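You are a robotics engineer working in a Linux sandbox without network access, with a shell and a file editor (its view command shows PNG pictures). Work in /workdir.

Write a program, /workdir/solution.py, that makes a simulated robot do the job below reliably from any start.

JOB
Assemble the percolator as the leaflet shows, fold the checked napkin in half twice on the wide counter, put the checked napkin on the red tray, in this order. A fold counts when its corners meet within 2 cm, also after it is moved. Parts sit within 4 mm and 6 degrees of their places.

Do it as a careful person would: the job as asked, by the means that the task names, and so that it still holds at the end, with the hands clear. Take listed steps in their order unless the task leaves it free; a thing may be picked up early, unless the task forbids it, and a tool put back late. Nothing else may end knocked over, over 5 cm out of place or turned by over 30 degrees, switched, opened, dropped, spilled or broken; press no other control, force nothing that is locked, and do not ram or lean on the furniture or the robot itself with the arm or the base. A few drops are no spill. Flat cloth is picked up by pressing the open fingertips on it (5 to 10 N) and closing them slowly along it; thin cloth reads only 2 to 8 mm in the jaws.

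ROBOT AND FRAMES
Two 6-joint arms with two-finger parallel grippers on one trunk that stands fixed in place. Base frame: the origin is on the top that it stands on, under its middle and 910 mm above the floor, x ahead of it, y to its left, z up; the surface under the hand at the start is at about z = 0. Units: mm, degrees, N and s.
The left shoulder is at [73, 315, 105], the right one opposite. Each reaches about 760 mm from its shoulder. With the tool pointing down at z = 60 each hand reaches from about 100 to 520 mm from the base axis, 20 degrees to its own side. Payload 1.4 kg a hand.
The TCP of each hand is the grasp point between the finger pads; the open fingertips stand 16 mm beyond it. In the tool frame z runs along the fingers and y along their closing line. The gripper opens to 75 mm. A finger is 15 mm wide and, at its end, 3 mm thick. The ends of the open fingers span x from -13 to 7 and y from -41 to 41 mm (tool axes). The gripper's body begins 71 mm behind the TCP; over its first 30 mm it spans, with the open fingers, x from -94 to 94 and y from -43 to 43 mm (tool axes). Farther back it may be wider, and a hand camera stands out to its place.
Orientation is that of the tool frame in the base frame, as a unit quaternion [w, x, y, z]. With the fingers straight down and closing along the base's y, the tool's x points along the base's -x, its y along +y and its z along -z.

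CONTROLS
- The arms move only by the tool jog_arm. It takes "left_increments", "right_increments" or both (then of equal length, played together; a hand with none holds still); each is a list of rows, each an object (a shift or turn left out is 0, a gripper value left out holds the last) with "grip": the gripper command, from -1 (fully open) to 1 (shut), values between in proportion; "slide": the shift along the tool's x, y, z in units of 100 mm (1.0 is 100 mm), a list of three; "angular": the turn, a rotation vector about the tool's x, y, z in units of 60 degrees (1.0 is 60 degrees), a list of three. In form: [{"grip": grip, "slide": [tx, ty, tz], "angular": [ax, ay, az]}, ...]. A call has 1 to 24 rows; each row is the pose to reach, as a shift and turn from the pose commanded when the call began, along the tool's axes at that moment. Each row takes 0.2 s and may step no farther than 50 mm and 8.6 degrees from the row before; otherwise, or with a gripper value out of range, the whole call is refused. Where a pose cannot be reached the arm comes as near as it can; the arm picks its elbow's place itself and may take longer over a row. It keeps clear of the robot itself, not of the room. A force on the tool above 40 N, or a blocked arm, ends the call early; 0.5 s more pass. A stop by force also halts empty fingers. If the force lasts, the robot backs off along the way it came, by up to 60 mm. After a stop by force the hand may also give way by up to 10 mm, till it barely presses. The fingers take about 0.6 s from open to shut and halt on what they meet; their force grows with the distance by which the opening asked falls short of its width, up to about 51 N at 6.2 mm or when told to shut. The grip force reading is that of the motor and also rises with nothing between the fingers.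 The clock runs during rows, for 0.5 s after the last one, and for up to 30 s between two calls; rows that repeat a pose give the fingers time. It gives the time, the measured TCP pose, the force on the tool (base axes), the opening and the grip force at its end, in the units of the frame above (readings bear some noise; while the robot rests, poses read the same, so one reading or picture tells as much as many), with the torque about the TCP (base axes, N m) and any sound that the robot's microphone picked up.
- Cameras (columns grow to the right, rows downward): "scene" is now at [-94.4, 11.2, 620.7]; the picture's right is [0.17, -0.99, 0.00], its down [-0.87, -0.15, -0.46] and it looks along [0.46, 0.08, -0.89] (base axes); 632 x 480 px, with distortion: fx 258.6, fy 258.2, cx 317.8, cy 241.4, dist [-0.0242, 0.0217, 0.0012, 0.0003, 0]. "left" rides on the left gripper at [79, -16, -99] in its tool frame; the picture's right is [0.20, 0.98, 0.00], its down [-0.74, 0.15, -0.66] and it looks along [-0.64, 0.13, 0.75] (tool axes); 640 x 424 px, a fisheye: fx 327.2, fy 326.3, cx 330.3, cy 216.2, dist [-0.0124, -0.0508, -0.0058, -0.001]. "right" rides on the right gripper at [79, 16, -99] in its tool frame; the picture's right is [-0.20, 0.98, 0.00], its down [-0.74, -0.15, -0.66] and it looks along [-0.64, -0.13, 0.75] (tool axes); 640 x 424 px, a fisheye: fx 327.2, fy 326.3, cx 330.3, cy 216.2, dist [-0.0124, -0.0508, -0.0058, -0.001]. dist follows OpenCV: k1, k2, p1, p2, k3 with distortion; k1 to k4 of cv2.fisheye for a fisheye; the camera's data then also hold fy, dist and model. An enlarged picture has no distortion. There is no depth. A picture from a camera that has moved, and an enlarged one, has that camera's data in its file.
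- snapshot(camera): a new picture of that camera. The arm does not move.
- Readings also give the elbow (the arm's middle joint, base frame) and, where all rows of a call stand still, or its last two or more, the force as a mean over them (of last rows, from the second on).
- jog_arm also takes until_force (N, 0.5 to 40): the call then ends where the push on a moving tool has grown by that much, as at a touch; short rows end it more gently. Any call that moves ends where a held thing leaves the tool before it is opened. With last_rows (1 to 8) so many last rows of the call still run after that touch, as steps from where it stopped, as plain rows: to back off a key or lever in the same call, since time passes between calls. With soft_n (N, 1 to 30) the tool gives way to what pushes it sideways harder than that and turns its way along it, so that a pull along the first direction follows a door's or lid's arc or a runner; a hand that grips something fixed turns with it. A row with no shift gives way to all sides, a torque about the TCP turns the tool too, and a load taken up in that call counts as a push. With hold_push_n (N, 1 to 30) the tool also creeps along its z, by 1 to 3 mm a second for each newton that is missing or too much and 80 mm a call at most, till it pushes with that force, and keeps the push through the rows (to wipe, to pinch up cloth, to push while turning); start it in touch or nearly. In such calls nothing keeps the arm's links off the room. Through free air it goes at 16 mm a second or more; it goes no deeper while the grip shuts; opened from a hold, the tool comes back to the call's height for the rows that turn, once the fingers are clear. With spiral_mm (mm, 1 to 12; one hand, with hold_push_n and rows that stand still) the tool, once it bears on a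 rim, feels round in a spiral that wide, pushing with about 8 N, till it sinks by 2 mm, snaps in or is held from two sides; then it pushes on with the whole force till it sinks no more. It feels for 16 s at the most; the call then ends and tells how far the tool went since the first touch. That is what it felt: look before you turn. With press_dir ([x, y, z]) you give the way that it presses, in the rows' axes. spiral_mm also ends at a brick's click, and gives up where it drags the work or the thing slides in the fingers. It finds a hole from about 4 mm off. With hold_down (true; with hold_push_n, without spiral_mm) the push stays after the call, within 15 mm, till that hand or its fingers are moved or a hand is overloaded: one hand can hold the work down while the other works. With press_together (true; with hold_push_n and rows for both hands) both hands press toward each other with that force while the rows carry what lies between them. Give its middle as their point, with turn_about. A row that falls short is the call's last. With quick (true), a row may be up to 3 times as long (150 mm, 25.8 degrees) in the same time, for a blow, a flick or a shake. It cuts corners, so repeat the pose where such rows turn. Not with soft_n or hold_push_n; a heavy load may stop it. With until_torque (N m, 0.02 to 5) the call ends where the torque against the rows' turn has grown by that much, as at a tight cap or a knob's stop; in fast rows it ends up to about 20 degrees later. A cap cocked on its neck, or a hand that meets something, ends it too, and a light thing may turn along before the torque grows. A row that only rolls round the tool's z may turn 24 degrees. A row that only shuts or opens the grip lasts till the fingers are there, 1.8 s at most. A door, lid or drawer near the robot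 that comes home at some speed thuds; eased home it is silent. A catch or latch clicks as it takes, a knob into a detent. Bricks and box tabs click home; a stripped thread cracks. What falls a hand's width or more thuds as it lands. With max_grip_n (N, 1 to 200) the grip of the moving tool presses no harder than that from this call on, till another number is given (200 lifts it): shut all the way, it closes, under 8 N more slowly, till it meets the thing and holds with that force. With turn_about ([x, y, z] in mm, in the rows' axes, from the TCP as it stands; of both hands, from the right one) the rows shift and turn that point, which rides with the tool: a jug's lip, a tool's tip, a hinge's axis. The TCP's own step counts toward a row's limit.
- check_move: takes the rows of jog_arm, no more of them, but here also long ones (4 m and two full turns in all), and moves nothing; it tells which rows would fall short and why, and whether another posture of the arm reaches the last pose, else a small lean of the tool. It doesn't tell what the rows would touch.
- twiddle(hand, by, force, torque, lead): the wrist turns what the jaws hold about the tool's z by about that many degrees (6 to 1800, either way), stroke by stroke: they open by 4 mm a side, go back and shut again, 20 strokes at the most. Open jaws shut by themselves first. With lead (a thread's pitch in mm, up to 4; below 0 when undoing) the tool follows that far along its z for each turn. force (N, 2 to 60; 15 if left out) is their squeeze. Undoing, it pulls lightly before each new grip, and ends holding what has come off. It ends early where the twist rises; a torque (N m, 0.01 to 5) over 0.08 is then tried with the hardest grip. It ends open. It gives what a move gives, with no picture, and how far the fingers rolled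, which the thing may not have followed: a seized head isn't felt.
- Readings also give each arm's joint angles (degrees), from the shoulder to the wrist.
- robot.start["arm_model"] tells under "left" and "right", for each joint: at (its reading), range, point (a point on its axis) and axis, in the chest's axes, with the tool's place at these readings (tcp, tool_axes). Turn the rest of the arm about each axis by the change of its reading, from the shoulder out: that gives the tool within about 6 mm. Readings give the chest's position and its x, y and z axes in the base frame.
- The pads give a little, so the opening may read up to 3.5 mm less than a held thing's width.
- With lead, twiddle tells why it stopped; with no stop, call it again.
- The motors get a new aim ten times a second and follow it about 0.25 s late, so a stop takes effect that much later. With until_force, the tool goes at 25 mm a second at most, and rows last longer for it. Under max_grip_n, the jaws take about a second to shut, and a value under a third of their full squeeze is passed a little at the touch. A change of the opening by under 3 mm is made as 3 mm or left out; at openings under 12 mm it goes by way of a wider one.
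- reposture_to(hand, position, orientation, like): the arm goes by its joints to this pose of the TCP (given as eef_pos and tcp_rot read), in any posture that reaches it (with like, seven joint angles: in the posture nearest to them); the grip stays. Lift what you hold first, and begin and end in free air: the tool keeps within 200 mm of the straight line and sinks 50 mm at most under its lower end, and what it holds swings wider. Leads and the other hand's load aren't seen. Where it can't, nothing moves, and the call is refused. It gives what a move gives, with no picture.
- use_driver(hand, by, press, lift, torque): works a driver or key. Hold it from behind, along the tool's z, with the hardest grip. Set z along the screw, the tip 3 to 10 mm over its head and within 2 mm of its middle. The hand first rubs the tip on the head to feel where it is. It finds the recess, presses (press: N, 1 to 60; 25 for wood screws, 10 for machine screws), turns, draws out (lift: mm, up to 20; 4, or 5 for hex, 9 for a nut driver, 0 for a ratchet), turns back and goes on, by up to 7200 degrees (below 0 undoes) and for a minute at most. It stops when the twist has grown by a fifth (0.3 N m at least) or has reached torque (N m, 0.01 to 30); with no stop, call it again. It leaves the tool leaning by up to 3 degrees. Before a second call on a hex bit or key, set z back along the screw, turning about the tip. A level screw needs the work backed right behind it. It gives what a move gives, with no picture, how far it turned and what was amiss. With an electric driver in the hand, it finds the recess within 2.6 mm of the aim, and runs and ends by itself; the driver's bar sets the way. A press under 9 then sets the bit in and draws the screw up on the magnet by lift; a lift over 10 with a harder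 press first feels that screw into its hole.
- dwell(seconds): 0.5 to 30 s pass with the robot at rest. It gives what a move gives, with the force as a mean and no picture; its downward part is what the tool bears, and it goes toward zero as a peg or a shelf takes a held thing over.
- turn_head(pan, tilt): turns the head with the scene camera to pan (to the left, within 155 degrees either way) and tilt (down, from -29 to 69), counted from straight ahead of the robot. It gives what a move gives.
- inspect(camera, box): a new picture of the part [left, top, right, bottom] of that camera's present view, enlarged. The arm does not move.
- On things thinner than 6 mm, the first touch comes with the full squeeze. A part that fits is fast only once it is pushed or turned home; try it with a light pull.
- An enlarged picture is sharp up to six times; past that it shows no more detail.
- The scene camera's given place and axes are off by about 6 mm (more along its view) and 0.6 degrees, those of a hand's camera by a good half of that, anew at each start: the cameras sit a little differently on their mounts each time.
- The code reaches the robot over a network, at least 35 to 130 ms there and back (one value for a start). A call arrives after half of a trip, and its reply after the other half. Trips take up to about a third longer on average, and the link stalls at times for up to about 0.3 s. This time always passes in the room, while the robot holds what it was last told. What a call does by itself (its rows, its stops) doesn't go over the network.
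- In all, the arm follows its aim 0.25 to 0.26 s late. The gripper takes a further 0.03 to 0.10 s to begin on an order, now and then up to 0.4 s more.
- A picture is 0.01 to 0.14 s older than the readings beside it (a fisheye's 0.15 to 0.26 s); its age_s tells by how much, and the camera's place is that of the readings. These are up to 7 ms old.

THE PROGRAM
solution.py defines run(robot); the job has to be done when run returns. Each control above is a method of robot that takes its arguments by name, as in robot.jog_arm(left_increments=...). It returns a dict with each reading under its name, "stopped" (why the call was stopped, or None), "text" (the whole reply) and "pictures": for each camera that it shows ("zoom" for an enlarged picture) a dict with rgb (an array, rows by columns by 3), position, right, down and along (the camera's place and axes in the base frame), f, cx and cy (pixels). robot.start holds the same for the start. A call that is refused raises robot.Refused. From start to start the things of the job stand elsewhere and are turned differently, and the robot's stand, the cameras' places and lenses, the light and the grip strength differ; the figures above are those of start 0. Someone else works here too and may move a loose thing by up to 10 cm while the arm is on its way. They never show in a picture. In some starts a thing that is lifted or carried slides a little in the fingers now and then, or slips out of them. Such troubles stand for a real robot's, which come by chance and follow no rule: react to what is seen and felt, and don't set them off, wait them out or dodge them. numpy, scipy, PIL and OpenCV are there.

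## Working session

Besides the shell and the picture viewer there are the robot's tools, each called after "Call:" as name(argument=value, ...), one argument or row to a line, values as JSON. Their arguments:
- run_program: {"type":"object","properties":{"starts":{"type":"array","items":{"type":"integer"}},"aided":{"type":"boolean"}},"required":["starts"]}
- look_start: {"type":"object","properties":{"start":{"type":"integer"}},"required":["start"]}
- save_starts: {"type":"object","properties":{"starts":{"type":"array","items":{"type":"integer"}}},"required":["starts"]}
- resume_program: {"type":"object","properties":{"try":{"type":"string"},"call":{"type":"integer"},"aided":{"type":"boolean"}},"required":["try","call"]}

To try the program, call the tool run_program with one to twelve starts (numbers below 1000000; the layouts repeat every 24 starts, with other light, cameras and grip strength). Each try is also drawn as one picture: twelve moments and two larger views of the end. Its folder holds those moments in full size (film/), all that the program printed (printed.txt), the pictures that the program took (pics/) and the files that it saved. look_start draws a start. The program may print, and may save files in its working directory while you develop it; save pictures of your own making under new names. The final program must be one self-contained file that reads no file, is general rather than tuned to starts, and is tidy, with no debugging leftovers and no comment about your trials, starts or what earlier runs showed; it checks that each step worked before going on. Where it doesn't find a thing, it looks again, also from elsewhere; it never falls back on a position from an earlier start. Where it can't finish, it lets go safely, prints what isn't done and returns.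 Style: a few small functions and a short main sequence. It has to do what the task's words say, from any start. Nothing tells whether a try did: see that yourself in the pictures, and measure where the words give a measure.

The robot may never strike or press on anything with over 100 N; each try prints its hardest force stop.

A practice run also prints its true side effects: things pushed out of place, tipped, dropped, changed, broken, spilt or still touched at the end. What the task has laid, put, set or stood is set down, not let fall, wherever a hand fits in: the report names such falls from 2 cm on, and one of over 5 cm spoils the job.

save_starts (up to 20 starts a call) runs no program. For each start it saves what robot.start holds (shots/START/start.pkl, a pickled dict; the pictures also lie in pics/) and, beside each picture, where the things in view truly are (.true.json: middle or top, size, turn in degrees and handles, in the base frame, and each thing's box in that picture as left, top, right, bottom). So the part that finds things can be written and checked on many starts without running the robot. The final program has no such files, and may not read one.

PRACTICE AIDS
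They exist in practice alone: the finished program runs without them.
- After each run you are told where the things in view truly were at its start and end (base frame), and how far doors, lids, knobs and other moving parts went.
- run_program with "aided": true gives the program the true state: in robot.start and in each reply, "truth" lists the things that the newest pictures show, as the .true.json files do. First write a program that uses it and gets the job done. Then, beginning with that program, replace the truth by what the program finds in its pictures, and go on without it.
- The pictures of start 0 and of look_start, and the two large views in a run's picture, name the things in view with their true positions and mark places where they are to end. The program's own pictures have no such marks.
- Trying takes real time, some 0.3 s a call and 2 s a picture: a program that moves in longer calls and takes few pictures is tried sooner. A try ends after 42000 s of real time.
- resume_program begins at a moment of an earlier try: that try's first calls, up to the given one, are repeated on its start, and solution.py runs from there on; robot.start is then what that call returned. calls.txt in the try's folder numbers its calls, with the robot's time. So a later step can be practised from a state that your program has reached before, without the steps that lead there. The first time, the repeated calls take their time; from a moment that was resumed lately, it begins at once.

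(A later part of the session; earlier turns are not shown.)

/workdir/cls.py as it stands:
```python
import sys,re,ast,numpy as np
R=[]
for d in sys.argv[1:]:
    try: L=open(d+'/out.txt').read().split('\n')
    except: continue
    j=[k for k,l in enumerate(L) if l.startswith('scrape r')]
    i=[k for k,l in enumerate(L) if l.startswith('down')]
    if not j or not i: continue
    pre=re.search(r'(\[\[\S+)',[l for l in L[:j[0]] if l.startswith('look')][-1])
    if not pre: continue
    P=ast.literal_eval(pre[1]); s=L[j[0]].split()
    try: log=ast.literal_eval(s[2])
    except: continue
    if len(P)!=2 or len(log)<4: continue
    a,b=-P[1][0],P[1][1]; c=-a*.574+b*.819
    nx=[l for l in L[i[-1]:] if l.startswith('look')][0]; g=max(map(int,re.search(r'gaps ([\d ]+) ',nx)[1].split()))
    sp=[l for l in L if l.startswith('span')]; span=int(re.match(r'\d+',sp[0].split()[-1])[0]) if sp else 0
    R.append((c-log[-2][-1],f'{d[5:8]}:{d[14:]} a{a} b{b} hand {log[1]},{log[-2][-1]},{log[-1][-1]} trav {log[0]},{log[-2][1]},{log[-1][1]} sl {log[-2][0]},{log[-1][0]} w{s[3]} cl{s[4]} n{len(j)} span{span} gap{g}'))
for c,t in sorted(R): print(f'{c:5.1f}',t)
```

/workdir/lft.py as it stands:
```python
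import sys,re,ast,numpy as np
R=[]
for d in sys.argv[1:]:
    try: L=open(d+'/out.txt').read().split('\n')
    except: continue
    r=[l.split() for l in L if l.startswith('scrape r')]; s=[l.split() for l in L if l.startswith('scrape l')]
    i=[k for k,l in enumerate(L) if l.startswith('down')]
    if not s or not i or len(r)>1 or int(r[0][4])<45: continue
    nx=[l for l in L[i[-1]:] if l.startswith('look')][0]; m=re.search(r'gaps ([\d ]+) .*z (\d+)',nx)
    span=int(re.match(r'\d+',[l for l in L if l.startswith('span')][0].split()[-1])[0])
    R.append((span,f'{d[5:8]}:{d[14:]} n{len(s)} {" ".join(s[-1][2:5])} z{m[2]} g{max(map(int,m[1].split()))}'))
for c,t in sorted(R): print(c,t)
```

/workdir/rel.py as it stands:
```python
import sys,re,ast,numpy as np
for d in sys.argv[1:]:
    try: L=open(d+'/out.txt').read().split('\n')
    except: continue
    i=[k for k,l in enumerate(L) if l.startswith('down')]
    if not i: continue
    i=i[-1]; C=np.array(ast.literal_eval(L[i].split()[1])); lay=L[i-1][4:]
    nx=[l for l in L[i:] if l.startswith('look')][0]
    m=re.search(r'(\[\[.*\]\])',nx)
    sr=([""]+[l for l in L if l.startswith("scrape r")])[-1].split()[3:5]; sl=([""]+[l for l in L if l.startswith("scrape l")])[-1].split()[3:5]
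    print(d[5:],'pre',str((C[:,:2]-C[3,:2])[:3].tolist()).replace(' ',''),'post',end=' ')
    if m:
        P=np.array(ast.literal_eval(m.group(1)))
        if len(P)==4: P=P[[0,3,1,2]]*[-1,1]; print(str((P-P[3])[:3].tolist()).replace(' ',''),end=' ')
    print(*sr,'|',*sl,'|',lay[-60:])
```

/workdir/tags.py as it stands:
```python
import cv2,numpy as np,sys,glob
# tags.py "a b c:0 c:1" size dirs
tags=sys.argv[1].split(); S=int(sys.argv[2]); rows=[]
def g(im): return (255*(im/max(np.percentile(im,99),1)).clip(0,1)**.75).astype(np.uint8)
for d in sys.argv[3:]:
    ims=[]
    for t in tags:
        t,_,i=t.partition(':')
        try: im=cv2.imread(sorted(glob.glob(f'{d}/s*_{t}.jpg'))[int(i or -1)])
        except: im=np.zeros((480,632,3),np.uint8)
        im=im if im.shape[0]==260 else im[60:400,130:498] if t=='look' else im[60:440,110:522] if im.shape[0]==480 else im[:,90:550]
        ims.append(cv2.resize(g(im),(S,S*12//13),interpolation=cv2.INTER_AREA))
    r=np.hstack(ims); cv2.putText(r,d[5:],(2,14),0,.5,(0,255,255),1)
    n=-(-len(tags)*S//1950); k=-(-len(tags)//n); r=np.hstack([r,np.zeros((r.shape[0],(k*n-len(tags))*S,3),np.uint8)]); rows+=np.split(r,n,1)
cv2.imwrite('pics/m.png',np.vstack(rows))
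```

```bash
cd /workdir; python3 cls.py runs/174_* ; python3 lft.py runs/174_*; python3 rel.py runs/174_*; python3 tags.py "z" 240 runs/174_* >/dev/null
```

```text
 -7.1 174:157 a11 b-1 hand -2,0,0 trav 7,12,22 sl -22,-21 w2.60 cl46 n1 span121 gap20
 -3.4 174:167 a8 b-1 hand -3,-2,-2 trav 6,10,23 sl -15,-18 w1.90 cl55 n1 span108 gap24
 -2.6 174:162 a8 b0 hand -3,-2,-3 trav 6,11,20 sl -17,-15 w1.90 cl54 n1 span119 gap16
 -1.7 174:163 a10 b0 hand -3,-4,-4 trav 5,10,23 sl -21,-26 w2.20 cl55 n1 span119 gap18
 -0.5 174:158 a10 b4 hand -3,-2,-2 trav 5,11,19 sl -20,-16 w2.40 cl57 n1 span122 gap11
 -0.3 174:161 a10 b3 hand -4,-3,-3 trav 5,11,23 sl -23,-28 w2.50 cl56 n1 span144 gap21
 -0.2 174:156 a6 b4 hand -2,0,-1 trav 7,12,23 sl -22,-18 w1.80 cl52 n1 span119 gap11
  1.3 174:165 a8 b6 hand -3,-1,-1 trav 7,9,19 sl -19,-20 w2.30 cl54 n1 span130 gap15
  1.9 174:160 a7 b6 hand -3,-1,-1 trav 7,11,21 sl -14,-18 w2.20 cl57 n1 span129 gap13
  2.7 174:166 a8 b4 hand -5,-4,-4 trav 5,11,24 sl -22,-31 w2.80 cl52 n1 span178 gap28
  3.7 174:164 a3 b3 hand -4,-3,-2 trav 7,11,24 sl -21,-29 w1.70 cl13 n2 span117 gap19
  4.0 174:159 a5 b6 hand -2,-2,-2 trav 6,10,20 sl -18,-18 w1.70 cl58 n1 span147 gap19
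108 174:167 n1 [5,6,(-29,5,4),(-65,30,-7)] 1.90 36 z40 g24
119 174:156 n1 [6,5,(-34,18,-1),(-66,41,-10)] 2.10 40 z33 g11
119 174:162 n4 [5,5,(-26,11,3),(-53,23,-4)] 2.40 37 z29 g16
119 174:163 n1 [5,7,(-34,4,7),(-58,15,-2)] 1.60 43 z24 g18
121 174:157 n1 [5,6,(-29,7,3),(-66,32,-11)] 2.00 36 z39 g20
122 174:158 n1 [3,5,(-35,13,1),(-54,33,-7)] 2.10 42 z23 g11
129 174:160 n1 [4,5,(-35,15,2),(-61,35,-9)] 1.80 32 z21 g13
130 174:165 n1 [4,5,(-33,5,3),(-57,24,-9)] 1.70 37 z30 g15
144 174:161 n2 [6,7,(-34,4,6),(-43,17,-13)] 1.80 40 z20 g21
147 174:159 n1 [5,6,(-32,4,6),(-65,28,-8)] 1.70 31 z27 g19
178 174:166 n2 [4,5,(-30,3,4),(-52,26,-5)] 1.50 21 z41 g28
174_start156 pre [[-16,9],[-17,10],[-6,1]] post [[-5,-3],[-1,-3],[-6,-1]] 1.80 52 | 2.10 40 | +0@269:238,34 +6@275:154,8 +6@264:28,5=2,-2
174_start157 pre [[-21,-8],[-24,-11],[-8,-9]] post [[-12,-12],[-13,-13],[-11,-8]] 2.60 46 | 2.00 36 | -4@283:225,16 -4@282:159,11 -4@268:25,-7=14,12
174_start158 pre [[-19,5],[-20,5],[-8,-6]] post [[-5,-2],[-5,-3],[-6,-7]] 2.40 57 | 2.10 42 | +2@280:234,30 +4@284:155,13 +4@269:28,4=4,12
174_start159 pre [[-34,5],[-31,0],[-4,-2]] post [[-18,0],[-3,1],[-4,-1]] 1.70 58 | 1.70 31 | -0@280:239,25 -2@278:160,18 -2@257:34,12=-2,10
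174_start160 pre [[-16,2],[-14,-4],[-6,-4]] post [[-3,-4],[5,-9],[-6,-3]] 2.20 57 | 1.80 32 | +1@277:233,31 +2@279:158,17 +2@266:21,10=3,-5
174_start161 pre [[-8,11],[-11,11],[-9,-5]] post [[6,3],[6,4],[-8,-7]] 2.50 56 | 1.80 40 | +2@276:232,10 +3@278:156,4 +3@275:19,10=-1,-1
174_start162 pre [[-26,11],[-27,8],[-7,-2]] post [[-14,-1],[-12,-5],[-6,-2]] 1.90 54 | 2.40 37 | +1@286:240,30 +3@291:155,14 +3@289:15,5=-14,-19
174_start163 pre [[-16,0],[-19,5],[-6,-5]] post [[-2,-17],[-4,-4],[-6,-6]] 2.20 55 | 1.60 43 | +5@286:227,18 +7@290:157,8 +7@285:17,5=-4,-15
174_start164 pre [[-23,23],[-20,8],[-4,-2]] post [[-4,3],[0,3],[-4,-1]] 2.20 51 | 1.70 28 | :158,26 +3@289:15,7=-20,-20 +3@289:158,25 +3@289:23,7=-7,-17
174_start165 pre [[-14,15],[-15,16],[-7,-1]] post [[-1,5],[2,7],[-5,-3]] 2.30 54 | 1.70 37 | -1@279:230,14 +2@283:156,-2 +2@279:20,9=0,-4
174_start166 pre [[-26,-1],[-27,4],[-3,-4]] post [[-14,5],[-10,10],[-4,-3]] 2.80 52 | 1.50 21 | -2@230:271,57 -2@229:159,33 -2@220:27,6=6,13
174_start167 pre [[-10,6],[-9,-5],[-9,-3]] post [[1,-14],[11,-18],[-8,-3]] 1.90 55 | 1.90 36 | +4@276:232,20 +5@277:158,12 +5@275:14,5=-11,-15
```

View /workdir/pics/m.png

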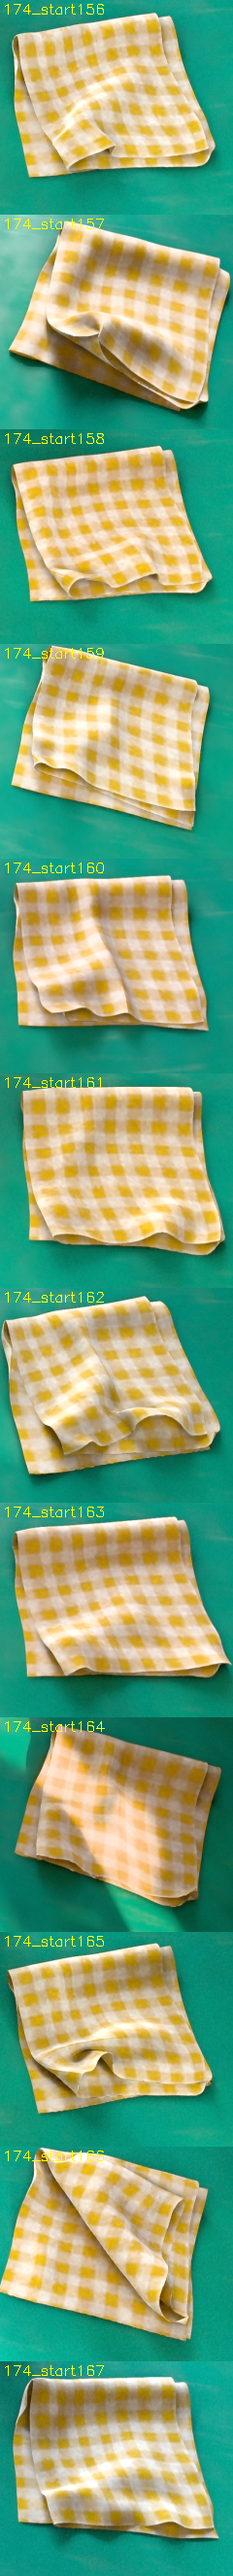

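```bash
cd /workdir && cat dev/m_lib.py; cat rel.py; cat runs/174_start159/out.txt
```

```text
def nap(rig):
    t = [t for t in rig.robot.truth if t['name'] == 'checked napkin']
    return (np.array(t[0]['own_corners']), {k: v for k, v in t[0].items() if k not in ('name', 'own_corners', 'box')}) if t else (None, None)
def start_no(): return int(os.getcwd().split('start')[-1].split('_')[0])
def variant(): return start_no() // 24
def shot(rig, tag, full=False):
    v = rig.scene((110, 600), (-460, 60)); C, t = nap(rig)
    if tag != 'x': cv2.imwrite(f's{rig.robot.n:03d}_{tag}.jpg', cv2.resize(v.rgb[..., ::-1].astype(np.uint8), (632, 480)))
    if C is not None and tag == 'look': say(tag, str(C.astype(int).tolist()).replace(' ', ''), norm(C - np.roll(C, -1, 0)).round(), norm(C[:2] - C[2:]).round(), 'z', t['top_z'], '#', rig.robot.n)
    return v
def hand(arm, tag):
    cv2.imwrite(f's{arm.rig.robot.n:03d}_{tag}.jpg', arm.look().rgb[..., ::-1].astype(np.uint8))
def keep(rig, *more):
    pickle.dump(([(a.offsets, a.bias, a.mount, a.cov) for a in rig.arms], dict(rig.robot.start)), open(f'/workdir/dev/cal_{start_no()}.pkl', 'wb'))
    if more: pickle.dump(more[1:], open(f'/workdir/dev/{more[0]}_{start_no()}.pkl', 'wb'))
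    pickle.dump(([(a.offsets, a.bias, a.mount, a.cov) for a in rig.arms], more), open(f'/workdir/dev/st/{start_no()}_{rig.robot.t:.1f}.pkl', 'wb'))
def resume(robot):
    cal, start = pickle.load(open(f'/workdir/dev/cal_{start_no()}.pkl', 'rb')); log = Log(robot); now = log.start; log.start = start; rig = Rig(log)
    import glob; fs = glob.glob(f'/workdir/dev/st/{start_no()}_*.pkl'); off = lambda f: abs(float(f[:-4].split('_')[-1]) - now['t'])
    if fs and off(min(fs, key=off)) < 1.5: cal, rig.more = pickle.load(open(min(fs, key=off), 'rb')); say('resumed with stored state')
    for a, c in zip(rig.arms, cal): a.offsets, a.bias, a.mount, a.cov = c; a.update(now)
    return rig
def close(arm, tag):
    v = arm.look(apply(arm.pose, lattice((-30, 50), (-60, 60), (-10, 20)))); cv2.imwrite(f's{arm.rig.robot.n:03d}_{tag}.jpg', cv2.resize(v.rgb[..., ::-1].astype(np.uint8), (632, 480)))
def run_no(): return int(os.path.basename(os.getcwd().split('_start')[0]))
def report(N):
    C, t = nap(N.rig)
    if C is None: say('look', N.middle[:2].round(), N.sides.round(), '#', N.rig.robot.n); return
    D = norm(C[:, None] - C); f = N.forward; rel = (C - C.mean(0)) @ np.c_[f, np.cross(UP, f)]
    say('look', N.middle[:2].round(), round(heading(f)), N.sides.round(), 'gaps', *[round(d) for d in D[np.triu_indices(4, 1)] if d < 200], str(rel.round().astype(int).tolist()).replace(' ', '') if D.max() < 200 else str(np.round((C[np.argsort(C[:, 2])[::-1]][[0]] * 0 + C[[2, 3] if D[1, 2] < 200 else [1, 3]] - C[[1, 0] if D[1, 2] < 200 else [0, 2]]) @ np.c_[f, np.cross(UP, f)]).astype(int).tolist()).replace(' ', '') * int(np.sort(D[0])[1] < 200), 'z', round(t['top_z']), '#', N.rig.robot.n)
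    return C
def setup(robot):
    global LID
    rig = Rig(Log(robot)); warm_up(rig); napkin = Napkin(rig); napkin.look()
    LID, keepit = POT, LID; napkin.posts = obstacles(rig); LID = keepit
    return rig, napkin
def quiet(f, *a):
    QUIET[0] = 1
    try: return f(*a)
    finally: QUIET[0] = 0
def tent(N):
    rig = N.rig; [hand(a, 't') for a in rig.arms]; C = nap(rig)[0]
    if C is None or N.C is None: return
    second = N.sides[1] < 250; pairs = [(rig.right, 3, 2), (rig.right, 0, 1)] if second else [(rig.right, 1, 2), (rig.left, 0, 3)]
    say('tent', *[f'{norm(C[j] - a.tip):.0f}-{norm(C[i] - a.tip):.0f}' for a, i, j in pairs], 'z', *[round(a.tip[2]) for a in rig.arms], '#', rig.robot.n)
def laid(N):
    rig = N.rig; close(rig.right, 'q'); C = nap(rig)[0]
    if C is not None and N.sides[1] < 250: say('laid', C.mean(0)[:2].round(), str((C - C.mean(0))[:, :2].round().astype(int).tolist()).replace(' ', ''), *[a.tip.round() for a in rig.arms])
def hung(N):
    rig = N.rig
    if N.sides[1] > 250: return
    hand(rig.right, 'h'); C = nap(rig)[0]
    if C is not None: say('hung', str((C - rig.right.tip).round().astype(int).tolist()).replace(' ', ''), round(rig.left.tip[2]))
def posts(rig):
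    global LID
    if start_no() in (3, 29, 42): return obstacles(rig)
    LID, keepit = POT, LID; p = obstacles(rig); LID = keepit; return p

def rel(N, tag, *pts):
    rig = N.rig; C = nap(rig)[0]
    if C is None or N.C is None: return
    f = N.forward; M = np.c_[-f, np.cross(UP, f), UP]
    say(tag, str(((C[[0, 3, 1, 2]] - N.C[0]) @ M).round().astype(int).tolist()).replace(' ', ''), *[((p - N.corners[2]) @ M).round().astype(int) for p in pts], '#', rig.robot.n)
FIRST = {}
def lengths(N, lying, f):
    rig = N.rig; m = np.mean(list(lying.values()), 0) + f * 85; v = rig.scene(m[0] + np.array([-130, 130]), m[1] + np.array([-150, 150]))
    cv2.imwrite(f's{rig.robot.n:03d}_l.jpg', cv2.resize(v.rgb[..., ::-1].astype(np.uint8), (632, 480)))
    N.rim = silhouette(layers(v, plane(m - 150, m + 150, 1, 1))); left = np.cross(UP, f)
    say('len', *[round((N.edge(m + left * a.sign * 50, f) - p) @ f) for a, p in lying.items()], round((N.edge(m, f) - N.edge(m, -f)) @ f))
LOG = []

def ints(v): return str(np.round(v).astype(int).tolist()).replace(' ', '')
def mapped(N): return nap(N.rig)[0] + FIRST['map']
def in_tool(N):
    FIRST['tool'] = apply(inv(N.rig.right.pose), mapped(N)[[0, 3]]); return FIRST['tool']
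def track(N, p):
    rig = N.rig
    for arm in rig.arms:
        v = arm.look(); im = np.ascontiguousarray(v.rgb[..., ::-1].astype(np.uint8))
        cv2.circle(im, tuple(int(u) for u in v.pixels(p)), 4, (0, 0, 255), -1)
        cv2.imwrite(f's{rig.robot.n:03d}_{arm.side[0].upper()}.jpg', im)
    if rig.robot.truth:
        C = mapped(N); say('trk', ints(rig.right.tip), 'D', ints(apply(inv(rig.right.pose), C[0])), 'N', ints(C[2][:2]), 'err', ints((p - C[2])[:2]))
def lengths(N, p):
    rig = N.rig; f = N.forward; left = np.cross(UP, f); m = p + f * 85 + left * 80; v = rig.scene(m[0] + np.array([-130, 130]), m[1] + np.array([-150, 150]))
    cv2.imwrite(f's{rig.robot.n:03d}_l.jpg', cv2.resize(v.rgb[..., ::-1].astype(np.uint8), (632, 480)))
    rim = silhouette(layers(v, plane(m - 150, m + 150, 1, 1)), 0.1) - p
    say('len', *[round(max(rim[np.abs(rim @ left - y) < 22] @ f, default=0)) for y in (22, 80, 140)])

def warp(F, v, crease, ex):
    f = F.forward; l = np.cross(UP, f); N = F.corner; u = np.arange(230, -30, -1.); w = np.arange(215, -45, -1.); arm = F.rig.right
    im = np.ascontiguousarray(np.nan_to_num(v.top_down(N + u[:, None, None] * f + w[None, :, None] * l + UP * 2))[..., ::-1].astype(np.uint8))
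    for p in (N, *[c for c in crease if np.isfinite(c).all()]): cv2.circle(im, (int(215 - (p - N) @ l), int(230 - (p - N) @ f)), 3, (0, 0, 255), -1)
    t = f'{heading(f) - heading(F.folding.napkin.forward):+.0f}@{N[0]:.0f}:{(arm.tip - N) @ f:.0f},{(arm.tip - N) @ l:.0f}' + (f'={ex[0]:.0f},{ex[1]:.0f}' if arm.tip[2] < 40 else ''); cv2.putText(im, t, (2, 250), 0, .55, (255, 255, 255), 1)
    LOG.append(t)
    cv2.imwrite(f's{F.rig.robot.n:03d}_{"R" if arm.tip[2] < 40 else "L"}.jpg', im)
def pic(napkin, tag): m = napkin.middle; cv2.imwrite(f's999_{tag}.jpg', cv2.resize(napkin.rig.scene(m[0] + np.array([-130, 130]), m[1] + np.array([-150, 150])).rgb[..., ::-1].astype(np.uint8), (632, 480)))
def where(rig, f, tag, arm=None):
    if len(tag) == 1: hand(arm or rig.right, tag)
    else: rig.right.look()
    C = nap(rig)[0]
    if C is None: return
    M = np.c_[-f, np.cross(UP, f), UP]; R = (C[[0, 3, 1]] - C[2]) @ M; FIRST.setdefault('N', C[2])
    say(' ', tag, ints(R[0]), ints(R[1]), ints(R[2, :2]), 'N', ints(((C[2] - FIRST['N']) @ M)[:2]))
def gathered(N, stage):
    rig = N.rig; f = N.forward; [hand(a, 'u') for a in rig.arms[:1]]; C = nap(rig)[0]
    if C is None or N.C is None: return
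    if stage == 0: FIRST['g'] = []
    FIRST['g'].append((C, [a.tip for a in rig.arms], [np.degrees(np.arcsin(a.pose[2, 1] * np.sign(a.pose[:3, 1] @ f))) for a in rig.arms]))
    if stage == 2:
        G = FIRST['g']; C0, t0, _ = G[0]; l = np.cross(UP, f)
        for k, a in enumerate(rig.arms):
            ids = sorted(np.argsort(-a.sign * (C0 @ l))[:2], key=lambda i: C0[i] @ f); mid = N.corners[[0, 3] if k == 0 else [1, 2]].mean(0)
            say('gath', a.side[0], f'e{(t0[k] - mid) @ f:.1f} t{G[0][2][k]:.1f}', *[f'{(C[ids[0]] - C0[ids[0]]) @ f:.0f},{(t[k] - t0[k]) @ f:.0f},{(C[ids[1]] - C0[ids[1]]) @ f:.0f}/{(t[k] - t0[k]) @ l * a.sign:.0f}' for C, t, s in G[1:]], 'asym', round((C[ids] - C0[ids]).sum(0) @ f - 2 * (a.tip - mid) @ f))
def hang_log(rig, tag):
    hand(rig.left, tag); C = nap(rig)[0]
    if C is None: return
    l = unit((rig.left.tip - rig.right.tip) * FLAT)
    LOG.append(f'{tag}{norm(rig.left.tip - rig.right.tip):.0f}:' + ','.join(f'{(C[i] - a.tip) @ l:.0f}' for i, a in ((0, rig.left), (3, rig.left), (1, rig.right), (2, rig.right))))
import sys,re,ast,numpy as np
for d in sys.argv[1:]:
    try: L=open(d+'/out.txt').read().split('\n')
    except: continue
    i=[k for k,l in enumerate(L) if l.startswith('down')]
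    if not i: continue
    i=i[-1]; C=np.array(ast.literal_eval(L[i].split()[1])); lay=L[i-1][4:]
    nx=[l for l in L[i:] if l.startswith('look')][0]
    m=re.search(r'(\[\[.*\]\])',nx)
    sr=([""]+[l for l in L if l.startswith("scrape r")])[-1].split()[3:5]; sl=([""]+[l for l in L if l.startswith("scrape l")])[-1].split()[3:5]
    print(d[5:],'pre',str((C[:,:2]-C[3,:2])[:3].tolist()).replace(' ',''),'post',end=' ')
    if m:
        P=np.array(ast.literal_eval(m.group(1)))
        if len(P)==4: P=P[[0,3,1,2]]*[-1,1]; print(str((P-P[3])[:3].tolist()).replace(' ',''),end=' ')
    print(*sr,'|',*sl,'|',lay[-60:])
mount left [-1.9 -3.6 2.5] 0.22
look [ 401. -188.] -12 [341. 341.] gaps z 3 # 13
look [ 401. -188.] -12 [341. 341.] gaps z 3 # 16
arr 401 -188 -12 -35 > 311 -217 -11 7
approach right [ 401.3 -187.8] 108.37 0 62.00
touch right -1.33
slid [-90. -30. 0.] 17
look [ 310. -222.] -13 [336. 334.] gaps z 4 # 56
arr 310 -222 -13 9 > 311 -217 -11 7
stances [ 0. -1. 0.] [-25. -1. 0.] 14.45
mount right [-4.2 -2.8 1.5] 0.44
NOTE None ['left hand out of reach, approached as far as the arm can: row 6 (row 6: joint 4 at its end (1 is at the shoulder); short by 4.0 mm and 1.0 degrees)']
touch left 0.94
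touch right -0.34
pinch 2.10 2.10
gath l e4.7 t-0.9 -1,-1,-0/-0 6,-1,-6/-1 11,-2,-11/-4 26,-1,-17/-3 35,1,-20/-2 asym 4
gath r e-2.2 t-1.2 3,4,2/3 9,5,-3/3 15,6,-8/5 26,5,-17/5 33,4,-26/6 asym 4
touch left -0.66
touch right -0.93
hang h311:32,24,2,-5 i314:34,27,7,1 j309:32,28,-3,-7 k309:30,26,-4,-8
look [ 343. -208.] 3 [165. 344.] gaps 9 5 [[-2,-4],[-8,-4]] z 17 # 100
look [ 343. -208.] 3 [165. 344.] gaps 9 5 [[-2,-4],[-8,-4]] z 17 # 101
arr 343 -208 93 -42 > 295 -180 0 21
approach right [ 342.7 -207.7] 382.59 0 62.00
touch right 0.95
slid [-45. 32. -97.] 32
look [ 298. -186.] 3 [337. 166.] gaps 8 5 [[-4,2],[-5,6]] z 17 # 158
arr 298 -186 3 20 > 295 -180 0 21
touch right 2.55
scrape r [6,-2,(-18,10,-2),(-18,20,-2)] 1.70 58 [[-9,-3,6],[-10,-2,-4]]
touch left 2.65
scrape l [5,6,(-32,4,6),(-65,28,-8)] 1.70 31
held [[37,21,32],[38,16,41],[335,4,0],[339,5,1]] [33 21 21] [ 42 135 16] # 208
span 104 142 145 147+1.5
lay -0@280:239,25 -2@278:160,18 -2@257:34,12=-2,10
down [[212,-1,23],[215,-6,31],[242,-8,0],[246,-6,0]] [207 0 14] # 235
p [-34,5,23] [-32,-1,31] [-4,-2] N [0,0]
p [-18,-3,4] [-3,0,1] [-4,-2] N [-1,0]
look [ 327. -209.] -9 [174. 167.] gaps 15 19 16 4 2 3 [[12,0],[-2,-1],[-6,0],[-3,1]] z 27 # 244
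```

```bash
cd /workdir && cat dev/src/e_cloth_vision.py
```

```text
# ---------------------------------------------------------------- seeing the napkin

Layers = namedtuple('Layers', 'grid shown cloth counter checks')


def disk(radius):
    return cv2.getStructuringElement(cv2.MORPH_ELLIPSE, (2 * round(radius) + 1,) * 2)


def layers(view, grid):
    """On a level grid: where anything shows, the checked cloth and the green counter, and the checks' contrast."""
    res = grid[1, 0, 0] - grid[0, 0, 0]
    image = view.top_down(grid)
    seen = np.isfinite(image).all(-1)
    r, g, b = np.moveaxis(np.nan_to_num(image) + 4, -1, 0)
    glare, yellow = np.clip((g - 120) / 80, 0, 1), (g - b) / (g + b)
    counter = (r < (0.75 + 0.2 * glare) * g) & (b < 1.1 * g) & seen
    dots = (yellow > 0.2 - 0.09 * glare ** 2) & (r > 0.9 * g) & (r < 1.8 * g) & (g > 50) & seen
    level = blur(g * dots, 20 / res) / (blur(dots, 20 / res) + 1e-6)
    cloth = (cv2.dilate(dots.astype(np.uint8), disk(12 / res)) > 0) & ~counter & (g > 0.7 * level) & (b < 1.2 * g)
    share = blur(cloth, 12 / res) + 1e-6
    checks = (yellow - blur(yellow * cloth, 12 / res) / share) * cloth
    return Layers(grid, seen, cloth, counter, checks / np.sqrt(blur(checks ** 2, 12 / res) / share + 1e-3))


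COUNTER = plane((60, -540), (660, 100), 1, 2)


def overview(rig, grid):
    """The layers as the scene camera shows them, with the hands out of its way."""
    rig.park()
    view = rig.scene(grid[[0, -1], 0, 0], grid[0, [0, -1], 1])
    cv2.imwrite(f's{rig.robot.n:03d}_look.jpg', cv2.resize(view.rgb[..., ::-1].astype(np.uint8), (632, 480)))  # dbg
    return layers(view, grid)


def calibrate(arm, reference, sigma=0.5):
    """Match the hand camera's picture of the napkin to the scene camera's, and learn the arm's errors from it."""
    view, move = arm.look(), np.zeros(6)
    start, H = view.pose, arm.sensitivity(view.eye)
    prior = np.linalg.inv(H @ (arm.cov + DRIFT) @ H.T + np.diag([1, 1, 1, .005, .005, .005]) ** 2)
    for scale in np.repeat((7, 4, 2, 1), 5):
        seen, rays = layers(view, reference.grid), reference.grid - view.eye
        known, both = (seen.cloth | seen.counter) & (reference.cloth | reference.counter), seen.cloth & reference.cloth
        terms = [(3 * seen.cloth, 3 * reference.cloth, known), (seen.checks, reference.checks, both)]
        A, b = prior.copy(), -prior @ move
        for mine, theirs, mask in terms[:2 if scale <= 2 else 1]:
            mine, theirs = (blur(image * mask, scale) / (blur(mask, scale) + 1e-3) for image in (mine, theirs))
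            (gx, gy), error, d = np.array(np.gradient((mine + theirs) / 2, 2))[:, mask], (mine - theirs)[mask], rays[mask]
            slope = np.c_[gx, gy, -(gx * d[:, 0] + gy * d[:, 1]) / d[:, 2]]
            J = np.c_[slope, np.cross(d, slope)]
            weighted = J.T * 0.5 / scale ** 2 / ((norm(d) / 200) ** 2 + 0.5) / (1 + (error / 0.7) ** 2)
            A, b = A + weighted @ J, b + weighted @ error
        move = move + np.linalg.solve(A, b)
        view.pose = nudge(start, move)
    match = np.corrcoef(seen.checks[both], reference.checks[both])[0, 1] if both.sum() > 200 else 0
    fits = match > 0 and match + 2 * np.mean((seen.cloth == reference.cloth)[known]) > 2.05
    if not fits or match < .6: say('cal', arm.side[0], (move * [1, 1, 1, 57, 57, 57]).round(), match, np.mean((seen.cloth == reference.cloth)[known]))  # dbg
    if fits:
        arm.learn(start[:3, 3], move, np.array([1, 1, 1, .01, .01, .01]) * sigma)
    return fits


def warm_up(rig):
    """Learn the left arm's errors from two looks at the napkin."""
    arm = rig.left
    for hand in rig.arms:
        rig.rise(hand, 200)
    reference = overview(rig, COUNTER)
    poses = [tips_at(p, arm.bearing(p) + roll, 10) for p, roll in (([300, -60, 0], 15), ([330, -20, 0], -15))]
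    rig.go({arm: arm.swing(arm.raised(poses[0], 260))}, width=75)
    for T in poses:
        rig.go({arm: arm.raised(T, 170)})
        if not arm.mount.any():
            arm.find_mount()
        calibrate(arm, reference)
    rig.rise(arm, 250)


def silhouette(seen, share=1.0):
    """The points on the rim of the largest piece of cloth, and of those that have at least that share of its area."""
    mask = cv2.morphologyEx(seen.cloth.astype(np.uint8), cv2.MORPH_OPEN, disk(1))
    rims = cv2.findContours(mask, cv2.RETR_EXTERNAL, cv2.CHAIN_APPROX_NONE)[0]
    largest = max(map(cv2.contourArea, rims), default=0)
    if largest < 800:
        raise Trouble('the napkin is not in sight')
    rim = np.vstack([rim for rim in rims if cv2.contourArea(rim) >= share * largest])
    return seen.grid[rim[:, 0, 1], rim[:, 0, 0]] * FLAT


def outermost(rim, way):
    """The corner of the rim that points that way."""
    reach = rim @ way
    return rim[reach > reach.max() - 2].mean(0) + 2 * way


def stands_free(seen, corner, way):
    """Whether the counter shows beyond the corner, so that it is not where something hides the cloth."""
    near = norm(seen.grid - corner - way * 4) < 10
    return np.mean(seen.counter[near]) > 0.5 and np.mean((seen.counter | seen.cloth)[near]) > 0.85


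def corners_of(seen, rim):
    """The near left, near right, far right and far left corner of an oblong rim; a hidden one follows from the others."""
    box = cv2.boxPoints(cv2.minAreaRect(rim[:, :2].astype(np.float32)))
    ways = [towards((heading(box[1] - box[0]) + 45) % 90 + angle) for angle in (90, 180, 270, 0)]
    corners = np.array([outermost(rim, way) for way in ways])
    missing = [corners[i - 1] + corners[i - 3] - corners[i - 2] - corners[i] for i in range(4)]
    gains = [0 if stands_free(seen, corner, way) else rest @ way for corner, rest, way in zip(corners, missing, ways)]
    if max(gains) > 3:
        corners[np.argmax(gains)] += missing[np.argmax(gains)]
    return corners


def corner_seen(arm, near, way, within):
    """Where the hand's camera shows the corner that is expected near that place, and at its height."""
    seen = layers(arm.look(), plane(near - 70, near + 70, near[2] + 1, 0.5))
    corner = outermost(silhouette(seen, 0.1), way) + UP * near[2]
    if norm(corner - near) > within or np.mean((seen.shown & ~seen.cloth)[norm(seen.grid - corner - way * 4) < 8]) < 0.5:
        raise Trouble('the napkin is not where it was seen')
    return corner


MAST = np.array([40.0, 0.0, 0.0])


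def obstacles(rig):
    """Posts (place, radius, top) that stand for the pot, its knob, handle and spout, the mast, the microwave and its handle."""
    pot, view = find_pot(rig, LID)
    ways = circle([0, 0, 0], 1, 72)
    ring = view.top_down(np.array([pot + r * ways + UP * z for r, z in ((55, 100), (65, 100), (75, 95), (75, 80))])) + 4
    black = (ring.max(-1) < 0.6 * np.nanmedian(ring.max(-1))) & (ring[..., 0] > 0.5 * ring[..., 1])
    handle = ways[np.argmax(black.mean(0) + 0.2 * ways @ unit(pot - view.eye))]
    grid = plane((200, -700), (600, -350), 0, 2)
    red, green, _ = np.moveaxis(np.nan_to_num(rig.scene((200, 600), (-700, -350)).top_down(grid)), -1, 0)
    level = np.log(blur(np.maximum(green - red, 0), 1) + 8)
    front = grid[0, 3 + np.clip(level[:, 6:] - level[:, :-6], 0, 1).mean(0).argmax(), 1]
    return [(pot, 44, 118), (pot, 10, 150), (pot + 65 * handle, 15, 110), (pot - 50 * handle, 10, 118),
            (MAST, 30, 600), (np.array([330, front - 5000, 0]), 5000, 300), (np.array([295, front - 20, 0]), 70, 300)]
```

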